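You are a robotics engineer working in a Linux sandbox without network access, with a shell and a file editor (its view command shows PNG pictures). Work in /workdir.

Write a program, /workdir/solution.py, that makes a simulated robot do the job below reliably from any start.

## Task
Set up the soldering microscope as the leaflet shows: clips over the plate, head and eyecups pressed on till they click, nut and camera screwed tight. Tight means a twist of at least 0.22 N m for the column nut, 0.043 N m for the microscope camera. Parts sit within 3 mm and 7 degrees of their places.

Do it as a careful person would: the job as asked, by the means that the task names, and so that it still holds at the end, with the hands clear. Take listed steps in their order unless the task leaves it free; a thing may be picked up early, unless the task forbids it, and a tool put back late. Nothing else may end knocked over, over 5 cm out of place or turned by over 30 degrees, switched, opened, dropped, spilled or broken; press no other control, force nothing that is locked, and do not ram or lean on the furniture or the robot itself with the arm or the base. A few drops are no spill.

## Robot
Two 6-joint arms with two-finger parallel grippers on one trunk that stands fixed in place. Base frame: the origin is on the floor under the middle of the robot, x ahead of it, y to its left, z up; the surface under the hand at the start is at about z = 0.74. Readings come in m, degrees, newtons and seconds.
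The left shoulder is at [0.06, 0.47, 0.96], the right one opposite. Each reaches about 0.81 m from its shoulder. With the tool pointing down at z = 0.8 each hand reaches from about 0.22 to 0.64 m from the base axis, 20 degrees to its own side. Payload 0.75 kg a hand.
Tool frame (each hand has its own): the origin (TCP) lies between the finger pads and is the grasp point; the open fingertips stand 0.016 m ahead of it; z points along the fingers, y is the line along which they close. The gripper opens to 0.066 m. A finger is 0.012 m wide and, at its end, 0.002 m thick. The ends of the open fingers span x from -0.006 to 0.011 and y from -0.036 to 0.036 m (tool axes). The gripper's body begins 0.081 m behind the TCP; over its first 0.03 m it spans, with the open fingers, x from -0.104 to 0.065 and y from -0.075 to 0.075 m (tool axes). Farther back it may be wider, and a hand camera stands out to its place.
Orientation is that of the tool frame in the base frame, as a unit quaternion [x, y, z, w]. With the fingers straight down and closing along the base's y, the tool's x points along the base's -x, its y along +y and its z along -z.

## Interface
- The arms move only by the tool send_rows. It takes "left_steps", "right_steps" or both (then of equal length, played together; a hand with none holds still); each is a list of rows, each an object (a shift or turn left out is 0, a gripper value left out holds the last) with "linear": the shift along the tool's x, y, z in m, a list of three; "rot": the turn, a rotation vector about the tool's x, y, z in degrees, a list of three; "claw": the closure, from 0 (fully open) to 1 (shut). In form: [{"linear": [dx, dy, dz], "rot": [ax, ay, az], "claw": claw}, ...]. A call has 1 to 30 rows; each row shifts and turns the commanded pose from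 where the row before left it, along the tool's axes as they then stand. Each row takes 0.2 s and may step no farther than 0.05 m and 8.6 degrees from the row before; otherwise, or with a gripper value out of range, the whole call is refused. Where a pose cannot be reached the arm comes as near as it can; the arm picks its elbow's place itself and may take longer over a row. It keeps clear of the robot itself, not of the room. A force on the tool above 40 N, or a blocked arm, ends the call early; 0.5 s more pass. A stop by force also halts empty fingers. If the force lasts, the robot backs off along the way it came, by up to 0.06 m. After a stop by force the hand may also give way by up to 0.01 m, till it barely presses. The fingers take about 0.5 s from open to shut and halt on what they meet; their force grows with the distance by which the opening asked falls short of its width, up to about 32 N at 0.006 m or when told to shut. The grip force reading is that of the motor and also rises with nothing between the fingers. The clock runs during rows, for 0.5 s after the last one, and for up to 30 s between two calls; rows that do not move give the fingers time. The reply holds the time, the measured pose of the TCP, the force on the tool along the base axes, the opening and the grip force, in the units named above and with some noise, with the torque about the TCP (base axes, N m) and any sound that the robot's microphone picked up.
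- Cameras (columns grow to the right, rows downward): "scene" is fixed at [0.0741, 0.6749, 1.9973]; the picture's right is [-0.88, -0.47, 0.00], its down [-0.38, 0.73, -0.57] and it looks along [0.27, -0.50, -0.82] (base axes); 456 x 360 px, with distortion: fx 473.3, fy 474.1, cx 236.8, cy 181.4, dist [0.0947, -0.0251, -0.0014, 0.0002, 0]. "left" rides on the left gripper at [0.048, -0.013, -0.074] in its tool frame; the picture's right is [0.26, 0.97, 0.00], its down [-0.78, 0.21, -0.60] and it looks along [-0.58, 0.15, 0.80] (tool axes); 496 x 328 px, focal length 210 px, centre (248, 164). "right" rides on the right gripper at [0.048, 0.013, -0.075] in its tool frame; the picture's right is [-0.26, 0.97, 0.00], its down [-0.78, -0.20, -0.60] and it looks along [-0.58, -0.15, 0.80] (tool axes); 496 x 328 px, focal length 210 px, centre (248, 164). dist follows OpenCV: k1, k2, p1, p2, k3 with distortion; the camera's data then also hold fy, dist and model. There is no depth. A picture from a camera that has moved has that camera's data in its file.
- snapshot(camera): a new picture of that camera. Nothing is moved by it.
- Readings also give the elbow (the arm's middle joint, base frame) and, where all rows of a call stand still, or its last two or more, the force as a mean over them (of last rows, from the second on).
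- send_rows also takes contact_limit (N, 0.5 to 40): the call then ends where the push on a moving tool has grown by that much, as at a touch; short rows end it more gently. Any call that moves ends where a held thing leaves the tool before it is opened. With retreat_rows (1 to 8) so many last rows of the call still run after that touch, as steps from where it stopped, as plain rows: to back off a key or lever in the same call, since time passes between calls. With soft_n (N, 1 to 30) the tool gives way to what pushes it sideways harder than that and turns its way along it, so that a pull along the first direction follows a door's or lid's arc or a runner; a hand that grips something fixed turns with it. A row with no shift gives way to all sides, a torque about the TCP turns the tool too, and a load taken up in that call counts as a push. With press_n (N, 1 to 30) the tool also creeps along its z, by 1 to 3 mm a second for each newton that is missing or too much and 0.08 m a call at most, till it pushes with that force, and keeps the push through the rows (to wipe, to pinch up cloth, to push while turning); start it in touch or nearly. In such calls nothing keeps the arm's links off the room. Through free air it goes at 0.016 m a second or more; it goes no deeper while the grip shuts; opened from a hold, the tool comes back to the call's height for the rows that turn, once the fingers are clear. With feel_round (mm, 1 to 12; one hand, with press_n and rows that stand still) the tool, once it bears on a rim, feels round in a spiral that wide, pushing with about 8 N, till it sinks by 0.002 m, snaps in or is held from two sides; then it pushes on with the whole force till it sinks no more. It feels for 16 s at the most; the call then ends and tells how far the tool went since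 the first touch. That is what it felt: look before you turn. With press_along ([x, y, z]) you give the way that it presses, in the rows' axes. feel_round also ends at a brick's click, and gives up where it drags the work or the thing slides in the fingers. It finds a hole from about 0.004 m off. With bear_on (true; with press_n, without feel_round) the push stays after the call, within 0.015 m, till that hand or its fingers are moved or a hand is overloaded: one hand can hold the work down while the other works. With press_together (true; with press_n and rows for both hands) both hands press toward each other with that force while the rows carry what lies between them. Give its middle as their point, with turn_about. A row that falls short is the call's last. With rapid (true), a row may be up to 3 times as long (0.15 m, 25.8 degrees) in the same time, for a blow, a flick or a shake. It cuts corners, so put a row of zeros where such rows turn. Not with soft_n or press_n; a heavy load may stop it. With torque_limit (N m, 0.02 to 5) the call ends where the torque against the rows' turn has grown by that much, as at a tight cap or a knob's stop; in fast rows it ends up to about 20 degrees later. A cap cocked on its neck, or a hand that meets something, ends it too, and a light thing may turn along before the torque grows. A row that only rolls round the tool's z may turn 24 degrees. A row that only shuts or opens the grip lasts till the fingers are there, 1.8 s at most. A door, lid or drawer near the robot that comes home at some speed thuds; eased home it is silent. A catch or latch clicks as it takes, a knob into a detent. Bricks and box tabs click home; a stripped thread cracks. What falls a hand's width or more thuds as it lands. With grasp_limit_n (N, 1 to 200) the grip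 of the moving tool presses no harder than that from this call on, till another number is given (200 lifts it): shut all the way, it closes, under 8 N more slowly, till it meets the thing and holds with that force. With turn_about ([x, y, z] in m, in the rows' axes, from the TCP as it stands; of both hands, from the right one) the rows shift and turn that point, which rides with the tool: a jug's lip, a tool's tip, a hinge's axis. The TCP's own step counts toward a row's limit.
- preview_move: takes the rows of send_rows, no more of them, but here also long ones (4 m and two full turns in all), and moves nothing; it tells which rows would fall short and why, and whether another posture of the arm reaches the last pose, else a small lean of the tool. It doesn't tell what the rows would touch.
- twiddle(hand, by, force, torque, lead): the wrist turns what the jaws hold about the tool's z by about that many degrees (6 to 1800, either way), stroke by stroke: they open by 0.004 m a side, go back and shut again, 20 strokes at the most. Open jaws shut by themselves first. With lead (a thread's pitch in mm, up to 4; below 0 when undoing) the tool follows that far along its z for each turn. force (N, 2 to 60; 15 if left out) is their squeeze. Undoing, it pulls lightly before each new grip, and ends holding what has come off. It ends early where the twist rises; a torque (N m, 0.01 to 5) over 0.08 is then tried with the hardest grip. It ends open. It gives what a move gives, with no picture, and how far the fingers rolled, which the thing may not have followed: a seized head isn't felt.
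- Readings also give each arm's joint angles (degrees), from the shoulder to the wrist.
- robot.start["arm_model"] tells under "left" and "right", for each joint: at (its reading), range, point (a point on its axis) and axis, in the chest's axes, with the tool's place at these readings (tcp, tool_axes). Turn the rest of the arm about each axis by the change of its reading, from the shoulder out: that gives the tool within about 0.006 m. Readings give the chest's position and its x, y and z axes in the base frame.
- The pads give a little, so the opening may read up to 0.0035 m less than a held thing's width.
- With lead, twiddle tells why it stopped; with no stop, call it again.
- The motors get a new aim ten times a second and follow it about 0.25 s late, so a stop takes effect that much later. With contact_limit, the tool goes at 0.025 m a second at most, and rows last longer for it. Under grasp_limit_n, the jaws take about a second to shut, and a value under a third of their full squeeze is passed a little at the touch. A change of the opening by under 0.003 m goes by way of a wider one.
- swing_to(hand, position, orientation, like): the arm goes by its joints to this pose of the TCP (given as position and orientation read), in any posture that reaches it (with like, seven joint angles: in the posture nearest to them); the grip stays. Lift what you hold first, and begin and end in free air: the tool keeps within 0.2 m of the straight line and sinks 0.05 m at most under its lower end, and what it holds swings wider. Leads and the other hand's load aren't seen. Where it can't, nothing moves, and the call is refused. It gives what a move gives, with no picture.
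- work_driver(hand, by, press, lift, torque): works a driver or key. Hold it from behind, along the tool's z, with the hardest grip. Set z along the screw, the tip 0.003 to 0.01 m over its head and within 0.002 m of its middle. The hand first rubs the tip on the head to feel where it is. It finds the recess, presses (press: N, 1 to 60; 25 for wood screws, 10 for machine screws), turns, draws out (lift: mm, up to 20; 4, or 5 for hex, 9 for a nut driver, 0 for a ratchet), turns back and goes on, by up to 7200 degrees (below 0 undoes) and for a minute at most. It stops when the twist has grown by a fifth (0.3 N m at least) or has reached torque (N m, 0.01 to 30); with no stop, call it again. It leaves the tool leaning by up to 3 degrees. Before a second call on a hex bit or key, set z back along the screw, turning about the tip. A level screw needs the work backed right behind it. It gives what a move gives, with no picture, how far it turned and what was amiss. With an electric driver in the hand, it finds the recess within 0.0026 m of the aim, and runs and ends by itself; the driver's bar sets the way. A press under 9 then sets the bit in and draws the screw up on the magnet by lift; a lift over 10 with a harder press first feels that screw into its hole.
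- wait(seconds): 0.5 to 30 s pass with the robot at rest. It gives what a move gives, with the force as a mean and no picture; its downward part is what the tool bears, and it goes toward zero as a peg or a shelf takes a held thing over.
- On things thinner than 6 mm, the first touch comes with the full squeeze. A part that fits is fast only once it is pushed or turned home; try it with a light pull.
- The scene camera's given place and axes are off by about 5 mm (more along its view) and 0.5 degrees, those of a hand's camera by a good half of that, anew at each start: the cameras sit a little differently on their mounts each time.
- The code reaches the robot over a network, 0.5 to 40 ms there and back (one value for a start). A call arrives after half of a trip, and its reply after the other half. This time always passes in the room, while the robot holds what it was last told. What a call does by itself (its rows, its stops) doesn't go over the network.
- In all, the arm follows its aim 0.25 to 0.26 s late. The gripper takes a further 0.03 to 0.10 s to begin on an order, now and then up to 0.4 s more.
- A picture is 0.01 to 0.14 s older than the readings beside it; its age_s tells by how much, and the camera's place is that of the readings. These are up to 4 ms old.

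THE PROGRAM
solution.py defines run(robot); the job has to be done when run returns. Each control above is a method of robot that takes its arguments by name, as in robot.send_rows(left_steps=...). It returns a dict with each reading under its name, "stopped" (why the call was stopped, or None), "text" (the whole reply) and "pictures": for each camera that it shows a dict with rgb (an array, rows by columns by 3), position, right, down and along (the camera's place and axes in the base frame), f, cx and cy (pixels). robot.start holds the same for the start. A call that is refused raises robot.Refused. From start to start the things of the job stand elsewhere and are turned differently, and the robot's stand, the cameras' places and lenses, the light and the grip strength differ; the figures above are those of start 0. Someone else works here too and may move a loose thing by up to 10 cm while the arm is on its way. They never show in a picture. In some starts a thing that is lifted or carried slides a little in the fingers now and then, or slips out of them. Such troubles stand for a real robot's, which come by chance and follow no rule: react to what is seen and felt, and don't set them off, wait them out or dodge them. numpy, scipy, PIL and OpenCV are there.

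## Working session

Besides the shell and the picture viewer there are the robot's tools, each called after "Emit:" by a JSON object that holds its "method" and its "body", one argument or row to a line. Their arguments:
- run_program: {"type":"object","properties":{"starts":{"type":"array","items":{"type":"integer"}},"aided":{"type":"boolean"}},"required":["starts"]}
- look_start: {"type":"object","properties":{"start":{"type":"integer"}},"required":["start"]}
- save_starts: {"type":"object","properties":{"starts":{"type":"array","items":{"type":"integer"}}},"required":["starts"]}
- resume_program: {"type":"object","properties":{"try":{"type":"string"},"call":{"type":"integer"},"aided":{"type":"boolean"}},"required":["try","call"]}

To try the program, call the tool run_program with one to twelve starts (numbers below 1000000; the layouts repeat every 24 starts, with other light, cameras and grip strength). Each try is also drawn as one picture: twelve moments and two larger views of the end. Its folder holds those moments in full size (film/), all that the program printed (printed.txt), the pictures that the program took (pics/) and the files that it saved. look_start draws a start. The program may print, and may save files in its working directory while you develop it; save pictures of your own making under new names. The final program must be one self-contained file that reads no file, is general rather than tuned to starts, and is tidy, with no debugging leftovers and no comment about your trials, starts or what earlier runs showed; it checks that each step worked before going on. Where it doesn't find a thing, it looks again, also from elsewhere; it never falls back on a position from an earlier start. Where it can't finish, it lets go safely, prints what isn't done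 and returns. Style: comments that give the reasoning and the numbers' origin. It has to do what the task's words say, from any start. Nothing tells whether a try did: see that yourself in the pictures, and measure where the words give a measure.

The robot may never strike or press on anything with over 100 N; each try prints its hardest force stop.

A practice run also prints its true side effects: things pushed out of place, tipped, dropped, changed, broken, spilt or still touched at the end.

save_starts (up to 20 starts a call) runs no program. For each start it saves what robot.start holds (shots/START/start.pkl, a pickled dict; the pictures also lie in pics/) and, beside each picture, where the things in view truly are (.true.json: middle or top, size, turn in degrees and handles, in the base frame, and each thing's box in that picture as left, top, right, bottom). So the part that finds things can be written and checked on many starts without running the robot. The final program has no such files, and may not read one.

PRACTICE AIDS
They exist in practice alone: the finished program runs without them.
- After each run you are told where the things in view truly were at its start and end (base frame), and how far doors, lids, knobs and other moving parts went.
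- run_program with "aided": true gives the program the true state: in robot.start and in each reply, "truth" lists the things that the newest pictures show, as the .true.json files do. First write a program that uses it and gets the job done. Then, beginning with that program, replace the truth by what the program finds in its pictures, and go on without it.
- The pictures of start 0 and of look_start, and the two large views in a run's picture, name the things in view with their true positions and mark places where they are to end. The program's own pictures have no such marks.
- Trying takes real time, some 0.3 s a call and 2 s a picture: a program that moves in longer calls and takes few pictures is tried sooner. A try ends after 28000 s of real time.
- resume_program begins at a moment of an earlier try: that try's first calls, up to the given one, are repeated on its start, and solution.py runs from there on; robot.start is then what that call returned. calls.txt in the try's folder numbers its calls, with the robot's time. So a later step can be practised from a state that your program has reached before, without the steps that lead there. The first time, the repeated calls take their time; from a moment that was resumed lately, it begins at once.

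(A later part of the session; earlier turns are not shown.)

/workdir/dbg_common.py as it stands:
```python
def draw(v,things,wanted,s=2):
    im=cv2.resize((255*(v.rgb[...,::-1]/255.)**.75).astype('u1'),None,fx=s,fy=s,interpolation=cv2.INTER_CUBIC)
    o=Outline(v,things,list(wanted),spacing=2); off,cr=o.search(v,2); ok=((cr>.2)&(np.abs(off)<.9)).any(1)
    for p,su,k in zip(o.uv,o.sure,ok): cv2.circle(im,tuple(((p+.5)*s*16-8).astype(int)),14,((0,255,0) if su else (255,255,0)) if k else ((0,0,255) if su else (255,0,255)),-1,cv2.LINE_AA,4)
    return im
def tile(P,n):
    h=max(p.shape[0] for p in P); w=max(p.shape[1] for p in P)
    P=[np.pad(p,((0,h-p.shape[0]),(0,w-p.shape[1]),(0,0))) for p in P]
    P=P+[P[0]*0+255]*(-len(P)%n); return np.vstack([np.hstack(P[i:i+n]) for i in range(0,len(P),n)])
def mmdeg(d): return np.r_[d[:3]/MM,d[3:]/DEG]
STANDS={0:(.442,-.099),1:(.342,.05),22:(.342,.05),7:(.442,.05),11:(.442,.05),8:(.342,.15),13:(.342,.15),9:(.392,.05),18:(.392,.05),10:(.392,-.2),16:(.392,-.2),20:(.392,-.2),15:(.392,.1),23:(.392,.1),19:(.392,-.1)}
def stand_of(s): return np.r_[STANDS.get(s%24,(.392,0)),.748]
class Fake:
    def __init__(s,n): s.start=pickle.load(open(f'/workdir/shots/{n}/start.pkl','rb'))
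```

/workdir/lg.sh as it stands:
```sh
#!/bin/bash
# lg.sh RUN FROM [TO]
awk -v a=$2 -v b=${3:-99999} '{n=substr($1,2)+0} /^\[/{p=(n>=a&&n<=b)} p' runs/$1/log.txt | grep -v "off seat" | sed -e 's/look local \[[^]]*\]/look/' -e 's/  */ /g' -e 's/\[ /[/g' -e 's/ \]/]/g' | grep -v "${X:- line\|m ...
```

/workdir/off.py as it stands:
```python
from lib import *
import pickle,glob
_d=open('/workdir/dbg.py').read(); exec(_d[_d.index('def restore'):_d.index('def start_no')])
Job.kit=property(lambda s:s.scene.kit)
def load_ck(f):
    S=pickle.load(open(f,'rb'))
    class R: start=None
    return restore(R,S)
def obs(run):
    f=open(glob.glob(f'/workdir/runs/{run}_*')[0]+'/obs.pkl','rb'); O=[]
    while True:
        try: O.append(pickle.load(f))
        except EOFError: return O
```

Emit:
{"method": "run_program", "body": {
  "starts": [26,32,39,44,28,31,48,49,51,53,54,57],
  "aided": true
}}

```text
start 26: the program ran to its end; ended at 422 s after 254 calls; force stops 0; side effects: none; picture: runs/058_start26/film.png
truly, at the start (base frame, m): stage plate middle [0.272, 0.191, 0.753], turned -163.0 degrees; stage clip middle [0.479, 0.425, 0.745], turned 23.0 degrees; stage clip middle [0.379, 0.424, 0.745], turned 15.0 degrees; long spacer middle [0.475, 0.167, 0.785], turned 89.0 degrees; focus arm middle [0.444, 0.236, 0.773], turned -90.0 degrees; red collar middle [0.349, 0.156, 0.754], turned 117.0 degrees; ring light middle [0.278, 0.38, 0.762], turned 48.0 degrees; zoom body middle [0.572, -0.162, 0.785], turned 101.0 degrees; eyepiece middle [0.313, -0.155, 0.773], turned -11.0 degrees; eyepiece middle [0.582, -0.043, 0.765], turned -94.0 degrees; camera adapter middle [0.324, -0.314, 0.776], turned 87.0 degrees; column nut middle [0.586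, 0.072, 0.748], turned -174.0 degrees; microscope head middle [0.56, -0.278, 0.781], turned -5.0 degrees; eyecup middle [0.439, -0.199, 0.756], turned 82.0 degrees; eyecup middle [0.391, -0.292, 0.756], turned -162.0 degrees; microscope camera middle [0.451, -0.376, 0.769], turned -10.0 degrees
truly, at the end (base frame, m): stage plate middle [0.353, 0.001, 0.773], turned -71.0 degrees; stage clip middle [0.369, -0.033, 0.776], turned -153.0 degrees; stage clip middle [0.37, 0.034, 0.776], turned -26.0 degrees; focus arm middle [0.444, 0.236, 0.773], turned -90.0 degrees; red collar middle [0.349, 0.156, 0.754], turned 117.0 degrees; ring light middle [0.278, 0.38, 0.762], turned 48.0 degrees; zoom body middle [0.572, -0.162, 0.785], turned 101.0 degrees; eyepiece middle [0.313, -0.155, 0.773], turned -11.0 degrees; eyepiece middle [0.582, -0.043, 0.765], turned -94.0 degrees; camera adapter middle [0.324, -0.314, 0.776], turned 87.0 degrees; column nut middle [0.586, 0.072, 0.748], turned -174.0 degrees; microscope head middle [0.56, -0.278, 0.781], turned -5.0 degrees; eyecup middle [0.439, -0.199, 0.756], turned 82.0 degrees; eyecup middle [0.391, -0.292, 0.756], turned -162.0 degrees; microscope camera middle [0.451, -0.376, 0.769], turned -10.0 degrees; folded teal t-shirt middle [0.422, 0.781, 0.769], turned -89.0 degrees
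[87] survey 16
[150] Trying again: the stage clip is not where it was.
[254] END ['long spacer', 'focus arm', 'red collar', 'column nut', 'ring light', 'zoom body', 'microscope head', 'eyepiece', 'eyepiece', 'eyecup', 'eyecup', 'camera adapter', 'microscope camera'] real 522s cpu 76s

start 32: the program ran to its end; ended at 414 s after 257 calls; force stops 0; side effects: none; picture: runs/058_start32/film.png
truly, at the start (base frame, m): stage plate middle [0.236, 0.276, 0.753], turned 178.0 degrees; stage clip middle [0.446, 0.538, 0.75], turned -89.0 degrees; stage clip middle [0.371, 0.58, 0.745], turned 115.0 degrees; long spacer middle [0.51, 0.125, 0.777], turned -152.0 degrees; focus arm middle [0.394, 0.386, 0.773], turned -90.0 degrees; red collar middle [0.525, 0.006, 0.746], turned -173.0 degrees; ring light middle [0.239, 0.416, 0.762], turned -130.0 degrees; zoom body middle [0.324, -0.171, 0.793], turned 91.0 degrees; eyepiece middle [0.214, -0.018, 0.773], turned 132.0 degrees; eyepiece middle [0.249, -0.25, 0.765], turned -177.0 degrees; camera adapter middle [0.263, -0.098, 0.776], turned 118.0 degrees; column nut middle [0.259, 0.518, 0.756], turned 24.0 degrees; microscope head middle [0.372, -0.086, 0.784], turned 172.0 degrees; eyecup middle [0.357, 0.269, 0.756], turned 141.0 degrees; eyecup middle [0.234, -0.18, 0.756], turned 157.0 degrees; microscope camera middle [0.459, -0.225, 0.769], turned 49.0 degrees
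truly, at the end (base frame, m): stage plate middle [0.302, 0.15, 0.773], turned -70.0 degrees; stage clip middle [0.319, 0.117, 0.776], turned -152.0 degrees; stage clip middle [0.319, 0.185, 0.776], turned -27.0 degrees; long spacer middle [0.51, 0.125, 0.777], turned -152.0 degrees; focus arm middle [0.394, 0.386, 0.773], turned -90.0 degrees; red collar middle [0.525, 0.006, 0.746], turned -173.0 degrees; ring light middle [0.239, 0.416, 0.762], turned -130.0 degrees; zoom body middle [0.324, -0.171, 0.793], turned 91.0 degrees; eyepiece middle [0.214, -0.018, 0.773], turned 133.0 degrees; eyepiece middle [0.249, -0.25, 0.765], turned -177.0 degrees; camera adapter middle [0.263, -0.098, 0.776], turned 118.0 degrees; column nut middle [0.259, 0.518, 0.756], turned 24.0 degrees; microscope head middle [0.372, -0.086, 0.784], turned 172.0 degrees; eyecup middle [0.357, 0.269, 0.756], turned 141.0 degrees; eyecup middle [0.234, -0.18, 0.756], turned 157.0 degrees; microscope camera middle [0.459, -0.225, 0.769], turned 49.0 degrees
[85] survey 16
[257] END ['long spacer', 'focus arm', 'red collar', 'column nut', 'ring light', 'zoom body', 'microscope head', 'eyepiece', 'eyepiece', 'eyecup', 'eyecup', 'camera adapter', 'microscope camera'] real 537s cpu 82s

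start 39: the program ran to its end; ended at 412 s after 263 calls; force stops 0; side effects: none; picture: runs/058_start39/film.png
truly, at the start (base frame, m): stage plate middle [0.321, 0.501, 0.75], turned -20.0 degrees; stage clip middle [0.488, 0.255, 0.753], turned 125.0 degrees; stage clip middle [0.231, 0.424, 0.745], turned 94.0 degrees; long spacer middle [0.325, 0.29, 0.785], turned -123.0 degrees; focus arm middle [0.444, 0.336, 0.773], turned -90.0 degrees; red collar middle [0.429, 0.254, 0.754], turned -42.0 degrees; ring light middle [0.402, 0.426, 0.762], turned -90.0 degrees; zoom body middle [0.615, -0.059, 0.766], turned -71.0 degrees; eyepiece middle [0.314, -0.065, 0.773], turned 12.0 degrees; eyepiece middle [0.318, -0.39, 0.755], turned 155.0 degrees; camera adapter middle [0.486, -0.183, 0.776], turned 146.0 degrees; column nut middle [0.492, 0.436, 0.756], turned -90.0 degrees; microscope head middle [0.607, -0.126, 0.776], turned -154.0 degrees; eyecup middle [0.243, 0.067, 0.755], turned 97.0 degrees; eyecup middle [0.566, 0.137, 0.748], turned -55.0 degrees; microscope camera middle [0.473, -0.275, 0.769], turned -139.0 degrees
truly, at the end (base frame, m): stage plate middle [0.352, 0.1, 0.773], turned -113.0 degrees; stage clip middle [0.369, 0.067, 0.776], turned -153.0 degrees; stage clip middle [0.368, 0.135, 0.776], turned -29.0 degrees; long spacer middle [0.325, 0.29, 0.785], turned -123.0 degrees; focus arm middle [0.444, 0.336, 0.773], turned -90.0 degrees; red collar middle [0.429, 0.254, 0.754], turned -42.0 degrees; ring light middle [0.402, 0.426, 0.762], turned -90.0 degrees; zoom body middle [0.615, -0.059, 0.766], turned -71.0 degrees; eyepiece middle [0.314, -0.065, 0.773], turned 12.0 degrees; eyepiece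 middle [0.318, -0.39, 0.755], turned 155.0 degrees; camera adapter middle [0.486, -0.183, 0.776], turned 146.0 degrees; column nut middle [0.492, 0.436, 0.756], turned -90.0 degrees; microscope head middle [0.607, -0.126, 0.776], turned -154.0 degrees; eyecup middle [0.243, 0.067, 0.755], turned 97.0 degrees; eyecup middle [0.566, 0.137, 0.748], turned -55.0 degrees; microscope camera middle [0.473, -0.275, 0.769], turned -139.0 degrees
[86] survey 16
[153] Trying again: the left arm was stopped: stopped in row 8 (left hand): the held thing left the tool; the commanded pose is now the measured one.
[263] END ['long spacer', 'focus arm', 'red collar', 'column nut', 'ring light', 'zoom body', 'microscope head', 'eyepiece', 'eyepiece', 'eyecup', 'eyecup', 'camera adapter', 'microscope camera'] real 512s cpu 77s

start 44: the program ran to its end; ended at 371 s after 234 calls; force stops 0; side effects: none; picture: runs/058_start44/film.png
truly, at the start (base frame, m): stage plate middle [0.291, -0.054, 0.753], turned 110.0 degrees; stage clip middle [0.527, 0.143, 0.753], turned -87.0 degrees; stage clip middle [0.353, 0.02, 0.753], turned -45.0 degrees; long spacer middle [0.509, -0.311, 0.785], turned 3.0 degrees; focus arm middle [0.46, 0.031, 0.773], turned 100.0 degrees; red collar middle [0.322, -0.322, 0.754], turned 72.0 degrees; ring light middle [0.313, 0.19, 0.76], turned 113.0 degrees; zoom body middle [0.579, -0.187, 0.785], turned -178.0 degrees; eyepiece middle [0.331, -0.692, 0.755], turned -1.0 degrees; eyepiece middle [0.323, -0.384, 0.773], turned -87.0 degrees; camera adapter middle [0.531, -0.572, 0.776], turned 35.0 degrees; column nut middle [0.456, 0.185, 0.755], turned 29.0 degrees; microscope head middle [0.686, -0.363, 0.776], turned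 168.0 degrees; eyecup middle [0.499, -0.088, 0.756], turned -178.0 degrees; eyecup middle [0.343, -0.441, 0.756], turned -38.0 degrees; microscope camera middle [0.386, -0.347, 0.769], turned -150.0 degrees
truly, at the end (base frame, m): stage plate middle [0.352, -0.199, 0.773], turned 91.0 degrees; stage clip middle [0.37, -0.165, 0.776], turned -26.0 degrees; stage clip middle [0.369, -0.233, 0.776], turned -154.0 degrees; long spacer middle [0.509, -0.311, 0.785], turned 3.0 degrees; focus arm middle [0.46, 0.031, 0.773], turned 100.0 degrees; red collar middle [0.322, -0.322, 0.754], turned 72.0 degrees; ring light middle [0.313, 0.19, 0.76], turned 113.0 degrees; zoom body middle [0.579, -0.187, 0.785], turned -178.0 degrees; eyepiece middle [0.331, -0.692, 0.755], turned -1.0 degrees; eyepiece middle [0.323, -0.384, 0.773], turned -87.0 degrees; camera adapter middle [0.531, -0.572, 0.776], turned 35.0 degrees; column nut middle [0.456, 0.185, 0.755], turned 29.0 degrees; microscope head middle [0.686, -0.363, 0.776], turned 168.0 degrees; eyecup middle [0.499, -0.088, 0.756], turned -178.0 degrees; eyecup middle [0.343, -0.441, 0.756], turned -38.0 degrees; microscope camera middle [0.386, -0.347, 0.769], turned -149.0 degrees
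[87] survey 16
[234] END ['long spacer', 'focus arm', 'red collar', 'column nut', 'ring light', 'zoom body', 'microscope head', 'eyepiece', 'eyepiece', 'eyecup', 'eyecup', 'camera adapter', 'microscope camera'] real 478s cpu 66s

start 28: the program ran to its end; ended at 390 s after 237 calls; force stops 0; side effects: none; picture: runs/058_start28/film.png
truly, at the start (base frame, m): stage plate middle [0.279, 0.387, 0.752], turned 43.0 degrees; stage clip middle [0.268, 0.168, 0.753], turned -15.0 degrees; stage clip middle [0.381, 0.129, 0.753], turned 30.0 degrees; long spacer middle [0.58, 0.046, 0.777], turned -122.0 degrees; focus arm middle [0.444, 0.236, 0.773], turned -90.0 degrees; red collar middle [0.25, -0.08, 0.754], turned -7.0 degrees; ring light middle [0.388, 0.318, 0.762], turned 5.0 degrees; zoom body middle [0.47, -0.225, 0.793], turned -49.0 degrees; eyepiece middle [0.387, -0.125, 0.773], turned -165.0 degrees; eyepiece middle [0.508, -0.368, 0.773], turned 32.0 degrees; camera adapter middle [0.65, -0.042, 0.768], turned 120.0 degrees; column nut middle [0.468, 0.419, 0.748], turned -165.0 degrees; microscope head middle [0.275, -0.363, 0.784], turned 178.0 degrees; eyecup middle [0.553, -0.028, 0.752], turned 170.0 degrees; eyecup middle [0.37, -0.24, 0.756], turned -93.0 degrees; microscope camera middle [0.396, -0.427, 0.76], turned 84.0 degrees
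truly, at the end (base frame, m): stage plate middle [0.352, 0.0, 0.773], turned -109.0 degrees; stage clip middle [0.369, 0.035, 0.776], turned -28.0 degrees; stage clip middle [0.369, -0.033, 0.776], turned -154.0 degrees; long spacer middle [0.58, 0.046, 0.777], turned -122.0 degrees; focus arm middle [0.444, 0.236, 0.773], turned -90.0 degrees; red collar middle [0.25, -0.08, 0.754], turned -7.0 degrees; ring light middle [0.388, 0.318, 0.762], turned 5.0 degrees; zoom body middle [0.47, -0.225, 0.793], turned -49.0 degrees; eyepiece middle [0.387, -0.125, 0.773], turned -165.0 degrees; eyepiece middle [0.508, -0.368, 0.773], turned 32.0 degrees; camera adapter middle [0.65, -0.042, 0.768], turned 120.0 degrees; column nut middle [0.468, 0.419, 0.748], turned -165.0 degrees; microscope head middle [0.275, -0.363, 0.784], turned 178.0 degrees; eyecup middle [0.553, -0.028, 0.752], turned 170.0 degrees; eyecup middle [0.37, -0.24, 0.756], turned -93.0 degrees; microscope camera middle [0.396, -0.427, 0.76], turned 84.0 degrees
[88] survey 16
[237] END ['long spacer', 'focus arm', 'red collar', 'column nut', 'ring light', 'zoom body', 'microscope head', 'eyepiece', 'eyepiece', 'eyecup', 'eyecup', 'camera adapter', 'microscope camera'] real 472s cpu 69s

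start 31: the program ran to its end; ended at 369 s after 239 calls; force stops 0; side effects: none; picture: runs/058_start31/film.png
truly, at the start (base frame, m): stage plate middle [0.352, 0.211, 0.753], turned -90.0 degrees; stage clip middle [0.493, 0.195, 0.753], turned -65.0 degrees; stage clip middle [0.497, 0.434, 0.747], turned -132.0 degrees; long spacer middle [0.555, 0.163, 0.785], turned -171.0 degrees; focus arm middle [0.494, 0.286, 0.773], turned -90.0 degrees; red collar middle [0.417, 0.204, 0.754], turned -71.0 degrees; ring light middle [0.371, 0.413, 0.762], turned -83.0 degrees; zoom body middle [0.475, -0.113, 0.793], turned -58.0 degrees; eyepiece middle [0.306, -0.09, 0.773], turned 86.0 degrees; eyepiece middle [0.363, -0.17, 0.773], turned 54.0 degrees; camera adapter middle [0.301, -0.245, 0.776], turned -157.0 degrees; column nut middle [0.483, 0.384, 0.756], turned -90.0 degrees; microscope head middle [0.604, -0.249, 0.78], turned 67.0 degrees; eyecup middle [0.634, -0.122, 0.748], turned 150.0 degrees; eyecup middle [0.442, -0.219, 0.756], turned -36.0 degrees; microscope camera middle [0.449, -0.299, 0.769], turned -1.0 degrees
truly, at the end (base frame, m): stage plate middle [0.402, 0.051, 0.773], turned -100.0 degrees; stage clip middle [0.419, 0.017, 0.776], turned -155.0 degrees; stage clip middle [0.419, 0.085, 0.776], turned -27.0 degrees; long spacer middle [0.555, 0.163, 0.785], turned -171.0 degrees; focus arm middle [0.494, 0.286, 0.773], turned -90.0 degrees; ring light middle [0.371, 0.413, 0.762], turned -83.0 degrees; zoom body middle [0.475, -0.113, 0.793], turned -58.0 degrees; eyepiece middle [0.306, -0.09, 0.773], turned 86.0 degrees; eyepiece middle [0.363, -0.17, 0.773], turned 54.0 degrees; camera adapter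 middle [0.301, -0.245, 0.776], turned -157.0 degrees; column nut middle [0.483, 0.384, 0.756], turned -90.0 degrees; microscope head middle [0.604, -0.249, 0.78], turned 67.0 degrees; eyecup middle [0.634, -0.122, 0.748], turned 150.0 degrees; eyecup middle [0.442, -0.219, 0.756], turned -36.0 degrees; microscope camera middle [0.449, -0.299, 0.769], turned -1.0 degrees
[86] survey 16
[239] END ['long spacer', 'focus arm', 'red collar', 'column nut', 'ring light', 'zoom body', 'microscope head', 'eyepiece', 'eyepiece', 'eyecup', 'eyecup', 'camera adapter', 'microscope camera'] real 466s cpu 64s

start 48: the program ran to its end; ended at 481 s after 294 calls; force stops 0; side effects: none; picture: runs/058_start48/film.png
truly, at the start (base frame, m): stage plate middle [0.343, 0.288, 0.751], turned -151.0 degrees; stage clip middle [0.363, 0.128, 0.753], turned -27.0 degrees; stage clip middle [0.338, 0.194, 0.753], turned 12.0 degrees; long spacer middle [0.519, 0.232, 0.785], turned 133.0 degrees; focus arm middle [0.494, 0.136, 0.773], turned -90.0 degrees; red collar middle [0.325, 0.052, 0.754], turned -173.0 degrees; ring light middle [0.438, 0.267, 0.762], turned -145.0 degrees; zoom body middle [0.636, -0.149, 0.785], turned -61.0 degrees; eyepiece middle [0.414, -0.236, 0.773], turned -5.0 degrees; eyepiece middle [0.417, -0.599, 0.755], turned -38.0 degrees; camera adapter middle [0.394, -0.298, 0.776], turned -173.0 degrees; column nut middle [0.471, 0.387, 0.748], turned 69.0 degrees; microscope head middle [0.54, -0.407, 0.784], turned -126.0 degrees; eyecup middle [0.659, -0.234, 0.748], turned 129.0 degrees; eyecup middle [0.649, -0.354, 0.748], turned -164.0 degrees; microscope camera middle [0.437, -0.412, 0.769], turned 76.0 degrees
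truly, at the end (base frame, m): stage plate middle [0.402, -0.099, 0.773], turned 79.0 degrees; stage clip middle [0.419, -0.065, 0.776], turned -26.0 degrees; stage clip middle [0.42, -0.132, 0.776], turned -154.0 degrees; long spacer middle [0.519, 0.232, 0.785], turned 133.0 degrees; focus arm middle [0.494, 0.136, 0.773], turned -90.0 degrees; ring light middle [0.438, 0.267, 0.762], turned -145.0 degrees; zoom body middle [0.636, -0.149, 0.785], turned -61.0 degrees; eyepiece middle [0.414, -0.236, 0.773], turned -5.0 degrees; eyepiece middle [0.417, -0.599, 0.755], turned -38.0 degrees; camera adapter middle [0.394, -0.298, 0.776], turned -173.0 degrees; column nut middle [0.471, 0.387, 0.748], turned 69.0 degrees; microscope head middle [0.54, -0.407, 0.784], turned -126.0 degrees; eyecup middle [0.659, -0.234, 0.748], turned 129.0 degrees; eyecup middle [0.649, -0.354, 0.748], turned -164.0 degrees; microscope camera middle [0.437, -0.412, 0.769], turned 76.0 degrees; folded teal t-shirt middle [0.472, 0.681, 0.769], turned -89.0 degrees
[89] survey 16
[116] Trying again: the stage plate is not in its place.
[127] Trying again: the fingers missed the stage plate.
[138] Trying again: the fingers missed the stage plate.
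[228] Trying again: the fingers do not get round the stage clip.
[294] END ['long spacer', 'focus arm', 'red collar', 'column nut', 'ring light', 'zoom body', 'microscope head', 'eyepiece', 'eyepiece', 'eyecup', 'eyecup', 'camera adapter', 'microscope camera'] real 532s cpu 81s

start 49: the program ran to its end; ended at 391 s after 229 calls; force stops 0; side effects: none; picture: runs/058_start49/film.png
truly, at the start (base frame, m): stage plate middle [0.232, 0.245, 0.753], turned -33.0 degrees; stage clip middle [0.424, 0.498, 0.745], turned -155.0 degrees; stage clip middle [0.242, 0.367, 0.753], turned 44.0 degrees; long spacer middle [0.477, 0.178, 0.785], turned -9.0 degrees; focus arm middle [0.394, 0.286, 0.773], turned -90.0 degrees; red collar middle [0.311, 0.21, 0.754], turned 102.0 degrees; ring light middle [0.252, 0.43, 0.762], turned 162.0 degrees; zoom body middle [0.533, 0.01, 0.785], turned -167.0 degrees; eyepiece middle [0.372, -0.28, 0.773], turned -45.0 degrees; eyepiece middle [0.336, -0.097, 0.773], turned -67.0 degrees; camera adapter middle [0.209, -0.163, 0.776], turned 75.0 degrees; column nut middle [0.329, 0.467, 0.748], turned 105.0 degrees; microscope head middle [0.465, -0.25, 0.784], turned 145.0 degrees; eyecup middle [0.306, -0.336, 0.754], turned 135.0 degrees; eyecup middle [0.229, -0.275, 0.756], turned 87.0 degrees; microscope camera middle [0.616, -0.073, 0.761], turned -125.0 degrees
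truly, at the end (base frame, m): stage plate middle [0.302, 0.05, 0.773], turned 78.0 degrees; stage clip middle [0.319, 0.085, 0.776], turned -26.0 degrees; stage clip middle [0.319, 0.017, 0.776], turned -153.0 degrees; long spacer middle [0.477, 0.178, 0.785], turned -9.0 degrees; focus arm middle [0.394, 0.286, 0.773], turned -90.0 degrees; ring light middle [0.252, 0.43, 0.762], turned 162.0 degrees; zoom body middle [0.533, 0.01, 0.785], turned -167.0 degrees; eyepiece middle [0.372, -0.28, 0.773], turned -45.0 degrees; eyepiece middle [0.336, -0.097, 0.773], turned -67.0 degrees; camera adapter middle [0.209, -0.163, 0.776], turned 75.0 degrees; column nut middle [0.329, 0.467, 0.748], turned 105.0 degrees; microscope head middle [0.465, -0.25, 0.784], turned 145.0 degrees; eyecup middle [0.306, -0.336, 0.754], turned 135.0 degrees; eyecup middle [0.229, -0.275, 0.756], turned 87.0 degrees; microscope camera middle [0.616, -0.073, 0.761], turned -125.0 degrees
[89] survey 16
[229] END ['long spacer', 'focus arm', 'red collar', 'column nut', 'ring light', 'zoom body', 'microscope head', 'eyepiece', 'eyepiece', 'eyecup', 'eyecup', 'camera adapter', 'microscope camera'] real 497s cpu 70s

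start 51: the program ran to its end; ended at 382 s after 234 calls; force stops 0; side effects: none; picture: runs/058_start51/film.png
truly, at the start (base frame, m): stage plate middle [0.287, 0.394, 0.751], turned 132.0 degrees; stage clip middle [0.304, 0.256, 0.763], turned -90.0 degrees; stage clip middle [0.293, 0.313, 0.753], turned -26.0 degrees; long spacer middle [0.29, 0.111, 0.785], turned 89.0 degrees; focus arm middle [0.444, 0.236, 0.773], turned -90.0 degrees; red collar middle [0.3, 0.171, 0.754], turned 31.0 degrees; ring light middle [0.419, 0.363, 0.762], turned -42.0 degrees; zoom body middle [0.609, -0.074, 0.785], turned -105.0 degrees; eyepiece middle [0.31, -0.24, 0.773], turned 94.0 degrees; eyepiece middle [0.279, -0.35, 0.773], turned -47.0 degrees; camera adapter middle [0.336, -0.356, 0.776], turned -179.0 degrees; column nut middle [0.427, 0.151, 0.756], turned -59.0 degrees; microscope head middle [0.438, -0.405, 0.779], turned -3.0 degrees; eyecup middle [0.668, -0.25, 0.748], turned 178.0 degrees; eyecup middle [0.682, -0.17, 0.748], turned 162.0 degrees; microscope camera middle [0.389, -0.262, 0.769], turned 26.0 degrees
truly, at the end (base frame, m): stage plate middle [0.352, 0.001, 0.773], turned 155.0 degrees; stage clip middle [0.369, 0.035, 0.776], turned -26.0 degrees; stage clip middle [0.369, -0.033, 0.776], turned -152.0 degrees; long spacer middle [0.29, 0.111, 0.785], turned 89.0 degrees; focus arm middle [0.444, 0.236, 0.773], turned -90.0 degrees; red collar middle [0.3, 0.171, 0.754], turned 31.0 degrees; ring light middle [0.419, 0.363, 0.762], turned -42.0 degrees; zoom body middle [0.609, -0.074, 0.785], turned -105.0 degrees; eyepiece middle [0.31, -0.24, 0.773], turned 94.0 degrees; eyepiece middle [0.279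, -0.35, 0.773], turned -47.0 degrees; camera adapter middle [0.336, -0.356, 0.776], turned -179.0 degrees; column nut middle [0.427, 0.151, 0.756], turned -59.0 degrees; microscope head middle [0.438, -0.405, 0.779], turned -3.0 degrees; eyecup middle [0.668, -0.25, 0.748], turned 178.0 degrees; eyecup middle [0.682, -0.17, 0.748], turned 162.0 degrees; microscope camera middle [0.389, -0.262, 0.769], turned 26.0 degrees
[91] survey 16
[234] END ['long spacer', 'focus arm', 'red collar', 'column nut', 'ring light', 'zoom body', 'microscope head', 'eyepiece', 'eyepiece', 'eyecup', 'eyecup', 'camera adapter', 'microscope camera'] real 501s cpu 74s

start 53: the program ran to its end; ended at 422 s after 261 calls; force stops 0; side effects: none; picture: runs/058_start53/film.png
truly, at the start (base frame, m): stage plate middle [0.397, 0.344, 0.753], turned -57.0 degrees; stage clip middle [0.248, 0.356, 0.752], turned 11.0 degrees; long spacer middle [0.315, 0.373, 0.785], turned -23.0 degrees; focus arm middle [0.618, 0.023, 0.769], turned 83.0 degrees; red collar middle [0.376, 0.115, 0.754], turned 163.0 degrees; ring light middle [0.487, 0.231, 0.762], turned 117.0 degrees; zoom body middle [0.663, -0.165, 0.785], turned -179.0 degrees; eyepiece middle [0.292, 0.136, 0.773], turned 55.0 degrees; eyepiece middle [0.446, -0.321, 0.773], turned 34.0 degrees; camera adapter middle [0.317, -0.323, 0.776], turned -6.0 degrees; column nut middle [0.474, 0.31, 0.756], turned -17.0 degrees; microscope head middle [0.563, -0.326, 0.78], turned -166.0 degrees; eyecup middle [0.352, -0.179, 0.756], turned 92.0 degrees; eyecup middle [0.33, -0.391, 0.752], turned -58.0 degrees; microscope camera middle [0.41, -0.22, 0.769], turned -38.0 degrees; microscope stand middle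 [0.392, 0.001, 0.84], turned -90.0 degrees
truly, at the end (base frame, m): stage plate middle [0.352, 0.001, 0.773], turned -141.0 degrees; stage clip middle [0.369, 0.035, 0.776], turned -27.0 degrees; stage clip middle [0.368, -0.033, 0.776], turned -152.0 degrees; long spacer middle [0.315, 0.373, 0.785], turned -23.0 degrees; focus arm middle [0.618, 0.023, 0.769], turned 83.0 degrees; red collar middle [0.376, 0.115, 0.754], turned 163.0 degrees; ring light middle [0.487, 0.231, 0.762], turned 117.0 degrees; zoom body middle [0.663, -0.165, 0.785], turned -179.0 degrees; eyepiece middle [0.292, 0.136, 0.773], turned 55.0 degrees; camera adapter middle [0.317, -0.323, 0.776], turned -6.0 degrees; column nut middle [0.474, 0.31, 0.756], turned -17.0 degrees; microscope head middle [0.563, -0.326, 0.78], turned -166.0 degrees; eyecup middle [0.352, -0.179, 0.756], turned 92.0 degrees; eyecup middle [0.33, -0.391, 0.752], turned -59.0 degrees; microscope camera middle [0.41, -0.22, 0.769], turned -38.0 degrees; folded teal t-shirt middle [0.422, 0.781, 0.769], turned -89.0 degrees
[90] survey 16
[261] END ['long spacer', 'focus arm', 'red collar', 'column nut', 'ring light', 'zoom body', 'microscope head', 'eyepiece', 'eyepiece', 'eyecup', 'eyecup', 'camera adapter', 'microscope camera'] real 513s cpu 78s

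start 54: the program ran to its end; ended at 464 s after 287 calls; force stops 0; side effects: none; picture: runs/058_start54/film.png
truly, at the start (base frame, m): stage plate middle [0.273, 0.169, 0.753], turned -74.0 degrees; stage clip middle [0.414, 0.305, 0.753], turned -43.0 degrees; stage clip middle [0.272, 0.347, 0.753], turned -74.0 degrees; long spacer middle [0.382, 0.121, 0.785], turned -175.0 degrees; focus arm middle [0.444, 0.236, 0.773], turned -90.0 degrees; red collar middle [0.583, 0.074, 0.746], turned 117.0 degrees; ring light middle [0.398, 0.394, 0.76], turned 82.0 degrees; zoom body middle [0.631, -0.132, 0.766], turned -89.0 degrees; eyepiece middle [0.336, -0.361, 0.773], turned -171.0 degrees; eyepiece middle [0.274, -0.347, 0.773], turned -10.0 degrees; camera adapter middle [0.316, -0.157, 0.776], turned 133.0 degrees; column nut middle [0.526, 0.355, 0.756], turned -83.0 degrees; microscope head middle [0.452, -0.324, 0.784], turned 119.0 degrees; eyecup middle [0.678, -0.176, 0.748], turned 97.0 degrees; eyecup middle [0.259, -0.134, 0.756], turned -122.0 degrees; microscope camera middle [0.341, -0.303, 0.769], turned 28.0 degrees
truly, at the end (base frame, m): stage plate middle [0.352, 0.001, 0.773], turned 13.0 degrees; stage clip middle [0.369, 0.035, 0.776], turned -26.0 degrees; stage clip middle [0.368, -0.033, 0.776], turned -151.0 degrees; long spacer middle [0.382, 0.121, 0.785], turned -175.0 degrees; focus arm middle [0.444, 0.236, 0.773], turned -90.0 degrees; red collar middle [0.583, 0.074, 0.746], turned 117.0 degrees; ring light middle [0.398, 0.394, 0.76], turned 82.0 degrees; zoom body middle [0.631, -0.132, 0.766], turned -89.0 degrees; eyepiece middle [0.336, -0.361, 0.773], turned -171.0 degrees; eyepiece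 middle [0.274, -0.347, 0.773], turned -10.0 degrees; camera adapter middle [0.316, -0.157, 0.776], turned 133.0 degrees; column nut middle [0.526, 0.355, 0.756], turned -83.0 degrees; microscope head middle [0.453, -0.324, 0.784], turned 119.0 degrees; eyecup middle [0.678, -0.176, 0.748], turned 97.0 degrees; eyecup middle [0.259, -0.134, 0.756], turned -122.0 degrees; microscope camera middle [0.341, -0.303, 0.769], turned 28.0 degrees
[86] survey 16
[202] Trying again: something has been put beside the stage clip.
[287] END ['long spacer', 'focus arm', 'red collar', 'column nut', 'ring light', 'zoom body', 'microscope head', 'eyepiece', 'eyepiece', 'eyecup', 'eyecup', 'camera adapter', 'microscope camera'] real 542s cpu 86s

start 57: the program ran to its end; ended at 471 s after 287 calls; force stops 0; side effects: none; picture: runs/058_start57/film.png
truly, at the start (base frame, m): stage plate middle [0.32, 0.216, 0.753], turned 93.0 degrees; stage clip middle [0.261, 0.13, 0.753], turned -94.0 degrees; stage clip middle [0.515, 0.468, 0.745], turned 95.0 degrees; long spacer middle [0.468, 0.17, 0.785], turned 166.0 degrees; focus arm middle [0.444, 0.286, 0.773], turned -90.0 degrees; red collar middle [0.4, 0.187, 0.754], turned -154.0 degrees; ring light middle [0.303, 0.49, 0.754], turned -147.0 degrees; zoom body middle [0.605, 0.014, 0.785], turned -46.0 degrees; eyepiece middle [0.523, -0.307, 0.773], turned 89.0 degrees; eyepiece middle [0.45, -0.328, 0.773], turned 166.0 degrees; camera adapter middle [0.432, -0.085, 0.776], turned 168.0 degrees; column nut middle [0.493, 0.41, 0.756], turned -116.0 degrees; microscope head middle [0.649, -0.214, 0.776], turned -162.0 degrees; eyecup middle [0.483, -0.148, 0.756], turned -118.0 degrees; eyecup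 middle [0.641, -0.076, 0.748], turned -69.0 degrees; microscope camera middle [0.469, -0.238, 0.769], turned 2.0 degrees
truly, at the end (base frame, m): stage plate middle [0.352, 0.051, 0.773], turned 78.0 degrees; stage clip middle [0.369, 0.017, 0.776], turned -151.0 degrees; stage clip middle [0.37, 0.084, 0.776], turned -23.0 degrees; long spacer middle [0.468, 0.17, 0.785], turned 166.0 degrees; focus arm middle [0.444, 0.286, 0.773], turned -90.0 degrees; red collar middle [0.4, 0.187, 0.754], turned -154.0 degrees; ring light middle [0.303, 0.49, 0.754], turned -147.0 degrees; zoom body middle [0.605, 0.014, 0.785], turned -46.0 degrees; eyepiece middle [0.523, -0.307, 0.773], turned 89.0 degrees; eyepiece middle [0.45, -0.328, 0.773], turned 166.0 degrees; camera adapter middle [0.432, -0.085, 0.776], turned 168.0 degrees; column nut middle [0.493, 0.41, 0.756], turned -116.0 degrees; microscope head middle [0.649, -0.214, 0.776], turned -162.0 degrees; microscope camera middle [0.469, -0.238, 0.769], turned 2.0 degrees
[86] survey 16
[194] Trying again: something has been put beside the stage clip.
[287] END ['long spacer', 'focus arm', 'red collar', 'column nut', 'ring light', 'zoom body', 'microscope head', 'eyepiece', 'eyepiece', 'eyecup', 'eyecup', 'camera adapter', 'microscope camera'] real 548s cpu 85s
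```

```bash
cd /workdir; X=mass ./lg.sh 058_start48 89 160
```

```text
[89] survey 16
[89] CHECKPOINT survey real 323s cpu 55s
[89] CHECKPOINT fetched real 331s cpu 58s
[89] PLAN stage plate left cost 6.9 lean -30 rank 1 final True 2s
[94] look stand [0. 0. 0.] 0.00 | stage plate 0.90/239 d[-0.2 0.3 -0.3 0.4 -0.7 0.9] truth-me [-0. -1. -0.1] tilt 13/13
[95] line 27 miss [0.5 -1.2 0.7 -0.1 0. -0.1] F [0.8 -0.9 1.7]
[96] look stand [0. 0. 0.] 0.00 | stage plate 0.90/512 d[-0.1 -0. 0.1 -0.5 0. 0.6] truth-me [0. -1. -0.2] tilt 13/13
[97] line 13 miss [-0.4 -0.7 0.3 0.1 -0. 0.1] F [0.8 -1.2 3.3]
[98] line 8 miss [0.8 0.5 0.1 -0.1 -0.2 0.2] F [0. -1.4 2.5]
[99] grip 0.0 -> 58.3 31.1 [0.1 -0. -0.1 -0.1 0.1 0.1]
[100] line 30 miss [0.8 -0.6 0.3 -0. 0.1 0.1] F [0.5 -0.1 -5.9]
[101] look stand [0. 0. 0.] 0.00 | held 0.87/280 d[-0.3 0.5 0.1 0.3 0.8 0.1] truth-me [0.2 -1.8 0.4] tilt 13/12
[104] look stand [-0.1 0. -0.] 0.75 | held 0.95/282 d[0.2 0.1 -0.4 0.8 -0.8 0.6] truth-me [-0.2 -1. -0.1] tilt 1/1
[105] line 13 miss [-0.7 -0.9 0.7 -0. 0. -0.] F [-0.1 -1.4 2.6]
[106] look stand [-0.2 0.1 0.] 0.80 | held 0.81/285 d[-0. 0.2 0.2 0.6 -0.1 0.2] truth-me [-0.1 -1.3 0.1] tilt 0/1
[107] line 6 miss [-0.3 -0.7 1.1 0.1 -0.3 -0.1] F [0.7 -1.1 2.7]
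[108] line 10 miss [0.1 -1.1 3.8 -0.5 0.1 0.3] F [-3.2 4.7 6.5]
[108] touch() h 12.1 -> 0.8 off [0. -1.3 -0.5 0.1 0.3] F [-3.2 4.7 6.5]
[108] enter() h 12.1 -> 0.8 off [0. -1.3 -0.5 0.1 0.3] F [-3.2 4.7 6.5]
[109] line 4 miss [0.2 -1.3 3.7 -0.5 0. 0.1] F [-1.9 3.5 6.1]
[110] look stand [-0.2 0.3 0.] 0.97 | held 0.80/285 d[-0.2 -0. 0.1 0.8 2. 0.3] truth-me [0.3 -0.9 0.4] tilt 1/2
[110] lower() h 0.8 -> 0.8 off [0.1 -1.5 -1.3 -2.1 0.4] F [-1.9 3.5 6.1]
[111] grip 66.0 -> 65.8 0.1 [-3.2 -2.2 0.2 -0.1 0.1 -0.3]
[112] line 12 miss [0.3 -0.9 0.4 -0. -0.1 0.] F [7.9 -15.7 -5.6]
[113] line 28 miss [-0.2 -1.3 -0.3 -0.1 -0. 0.3] F [7.3 -13.4 -4.9]
[114] look stand [-0.1 0.3 0.] 0.79 | stage plate 0.74/263 d[-2.8 1.4 7. -2.8 9.2 -1.5] truth-me [-0.7 -4.5 -5.6] tilt 4/8
[114] settle stage plate [2.8 7.9 8.3 0.]
[115] look stand [-0.1 0.2 0.] 0.70 | stage plate 0.48/235 d[-0.6 0.5 0.1 -0.4 0. -0.5] truth-me [-2.2 -4.8 2.1] tilt 4/0
[116] look stand [-0.1 0.2 0.1] 0.81 | stage plate 0.79/277 d[-0.3 0.7 2. 3.5 6. 0.2] truth-me [-1. -4.9 -7.6] tilt 4/13
[116] PRINT Trying again: the stage plate is not in its place.
[116] PLAN stage plate right cost 3.7 lean 10 rank 1 final True 1s
[122] look stand [-0.1 0.3 -0.] 0.75 | stage plate 0.89/239 d[-0.4 -5.3 1.9 -3.1 -9.5 0.8] truth-me [0.2 0.2 -9.6] tilt 4/5
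[123] line 24 miss [-0.3 1.6 0.3 0.2 -0. 0.2] F [9.1 8.3 -4.]
[124] look stand [-0.1 0.2 -0.1] 0.79 | stage plate 0.68/490 d[-1.3 0.9 -4.5 1.9 0.4 -2.8] truth-me [1.5 -0.5 -5.1] tilt 4/5
[125] line 17 miss [-0.2 0.6 1.3 0.2 0.1 -0.2] F [0.4 0. 3.3]
[126] line 9 miss [1.5 -0.2 0.5 0.1 -0.5 0.] F [-0.7 -1.6 3.]
[127] grip 0.0 -> 0.0 23.7 [-0.4 -0.5 0.2 -0.2 0.2 -0.]
[127] PRINT Trying again: the fingers missed the stage plate.
[128] grip 66.0 -> 66.0 0.0 [0. 0.2 0.2 -0. -0. 0.1]
[129] line 12 miss [-0.1 0.1 0.6 0. -0.1 -0.3] F [7.2 8.3 -3.9]
[130] line 27 miss [0.3 0.2 0.8 0.1 0.1 0.1] F [1.2 1.7 -6.1]
[130] PLAN stage plate right cost 2.4 lean 0 rank 0 final True 4s
[133] look stand [-0.2 0.2 -0.1] 0.80 | stage plate 0.88/243 d[0.4 0.9 3.7 2.1 0.6 -0.7] truth-me [1.1 0.8 -8.8] tilt 3/5
[134] line 20 miss [1. 0.4 0.8 0. -0.2 0.1] F [0.4 0.9 3.5]
[135] look stand [-0.2 0.2 -0.1] 0.78 | stage plate 0.86/524 d[0.2 -0.2 -1.5 0.6 -1.3 -0.1] truth-me [1. 1. -7.3] tilt 3/4
[136] line 15 miss [-0.3 -0.9 -0.8 -0.2 0.1 -0.] F [5.4 5.8 -1.5]
[137] line 7 miss [-0.4 -0.6 -0.2 0. 0.1 0.] F [-0.6 -0.7 4.]
[138] grip 0.0 -> 0.0 24.2 [0.7 0.1 -0.6 0.1 -0.2 0.]
[138] PRINT Trying again: the fingers missed the stage plate.
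[139] grip 66.0 -> 65.8 0.1 [0.7 0.5 0.6 0.1 -0.2 0.1]
[140] line 11 miss [0.9 0. 0.3 -0. -0. -0.1] F [0.5 0.9 -6.5]
[141] line 28 miss [0.4 0.4 0.9 0.1 0. 0.] F [1.3 1.9 -5.2]
```

```bash
cd /workdir; ./lg.sh 058_start54 195 204; ./lg.sh 058_start57 186 196; cat vo.py; cat t62.py | head -50
```

```text
[196] look stand [0. 0.2 0.] 0.43 | stage clip 0.79/125 d[0.3 -0.4 -0. 0. 0. -0.1] truth-me [-0.5 -0.4 -0.2] tilt 90/90
[196] PLAN stage clip right cost 5.4 lean -50 rank 0 final False 5s
[202] look stand [-0.1 0.1 0.1] 0.47 | stage clip 0.73/130 d[0.1 -0.7 -0.1 -0. 0. 1.1] truth-me [-0.8 0.6 -0.1] tilt 90/90
[202] PRINT Trying again: something has been put beside the stage clip.
[186] grip 25.0 -> 25.5 0.1 [0.9 -0.7 0.9 -0. 0. 0.]
[189] look stand [0. -0.2 0.] 0.82 | stage clip 0.83/152 d[-0.4 0.1 -0. 0. -0. -1.1] truth-me [-0.7 -0.5 -0.2] tilt 90/90
[189] PLAN stage clip left cost 5.8 lean -50 rank 0 final False 8s
[193] grip 66.0 -> 65.7 0.0 [-0. -0.6 0. -0. 0. -0.1]
[194] look stand [0. -0.2 0.1] 0.60 | stage clip 0.85/120 d[-0.4 -0.4 -0. -0. -0. 0.3] truth-me [-0.4 0. -0.2] tilt 90/90
[194] PRINT Trying again: something has been put beside the stage clip.
# vo.py RUN call call ... : raw picture and overlay of logged observations
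from off import *
import sys
exec(open('dbg_common.py').read())
run=sys.argv[1]; ns=[int(a) for a in sys.argv[2:]]
f=open(f'/workdir/runs/{run}/obs.pkl','rb'); O=[]
while True:
    try: O.append(pickle.load(f))
    except EOFError: break
cks=sorted(glob.glob(f'runs/{run}/ck_*.pkl'),key=lambda s:int(s.split('_')[-1][:-4]))
job=load_ck(cks[0]); sc=job.scene; K=job.kit
def setup(o):
    for p in K: p.fasten(None)
    sc.stand.T=o['stand']; sc.parts=[]
    for p,(T,ins,m) in zip(K,o['parts']):
        p.T=T
        if m: p.fasten(p.parent)
        if ins: sc.parts.append(p)
    v=View.__new__(View); v.rgb,v.f,v.centre,v.T,v.info,v.prior=[o[k] for k in('rgb','f','centre','T','info','prior')]; v.size=np.array(v.rgb.shape[1::-1])
    v.near=[Thing(finger_shape(o['opening']),inv(o['mount']),'fingers')]
    held=None if o['held'] is None else K[o['held']]
    if held: v.near.append(Thing(held.shape,inv(o['mount'])@o['hold']))
    return v,held
if __name__=='__main__':
    P=[]
    for o in O:
        if o['n'] in ns:
            v,held=setup(o)
            raw=cv2.resize((255*(v.rgb[...,::-1]/255.)**.6).astype('u1'),None,fx=3,fy=3,interpolation=cv2.INTER_CUBIC)
            im=draw(v,[t for t in sc.things if t is not held],[K[k] for k in o['loose']]+v.near[1:]+sc.marks+[p for p in sc.parts if p.mounted],3)
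            P+=[raw[:750,350:1150],im[:750,350:1150]]
    cv2.imwrite('v/a.jpg',cv2.resize(tile(P,2 if len(P)<5 else 4),None,fx=1 if len(P)<5 else .6,fy=1 if len(P)<5 else .6,interpolation=cv2.INTER_AREA))
import sys,re,collections
src=open('vh.py').read(); __name__='x'; exec(src)
R=[]; t0=time.time()
for run in sorted(glob.glob('runs/05[47]_*')):
    run=run[5:]; last=-9
    lf=pickle.load(open(sorted(glob.glob(f'runs/{run}/ck_*.pkl'))[0],'rb')); sc.leaflet.T=lf['leaflet']; sc.trunk.T=lf['trunk']
    for o in load_obs(run):
        if o['n']-last<4: continue
        last=o['n']; v,h=setup(o); tgt=K[o['loose'][0]] if o['loose'] and not h else h
        if tgt is None or tgt.middle[2]>.86: continue
        wrong=[]
        for x in o['truth']:
            ps=[p for p in sc.parts if p.name==x['name']]
            if ps:
                d=min(np.linalg.norm(apply(inv(o['board']),p.middle)+stand_of(int(run.split('start')[1]))-x['centre']) for p in ps)
                if d>.015: wrong.append(x['name'])
        if h: sc.parts.remove(h)
        votes,depth=evidence(v,sc)
        uv=np.stack(np.meshgrid(np.arange(v.size[0]),np.arange(v.size[1])),-1); pts=apply(v.T,v.rays(uv)*depth[...,None])
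        close=(np.linalg.norm((pts-tgt.middle)[...,:2],axis=-1)<.1)&(depth>0)
        A=[]
        for k in range(7):
            m=cv2.morphologyEx(((votes[...,k]>.5)&close).astype('u1'),cv2.MORPH_OPEN,np.ones((9,9))); A.append(((depth/v.f/MM)**2*m).sum())
        R.append((run,o['n'],tgt.name,wrong,np.array(A)))
print(time.time()-t0,len(R)); pickle.dump(R,open('strange.pkl','wb'))
ok=np.array([r[4] for r in R if not r[3]]); print('false >100',(ok>100).sum(0),'>300',(ok>300).sum(0),len(ok))
for r in R:
    if r[3] and r[3]!=['stage clip']: print(r[:4],r[4].round())
```

```bash
cd /workdir; ./lg.sh 058_start48 141 175; python vo.py 058_start48 114 133
```

```text
[163] PLAN stage plate right cost 3.6 lean 0 rank 1 final True 3s
[166] look stand [-0.1 0. 0.] 0.82 | stage plate 0.78/255 d[-0.6 0.2 1. 0.2 -0.7 0.3] truth-me [1. -0.7 1.] tilt 3/1
[168] look stand [-0.1 0.1 -0.] 0.80 | stage plate 0.82/562 d[-0. 0. 1.2 -0.3 0.2 -0.9] truth-me [1.1 -0.8 0.8] tilt 3/0
[172] grip 0.0 -> 57.9 30.8 [0.1 -0.5 0. -0.1 -0.1 0.1]
[174] look stand [-0.1 0.1 -0.] 0.73 | held 0.83/246 d[-0.7 0.1 -0.5 -0.2 4.2 1.3] truth-me [0.6 -1.3 0.3] tilt 3/4
```

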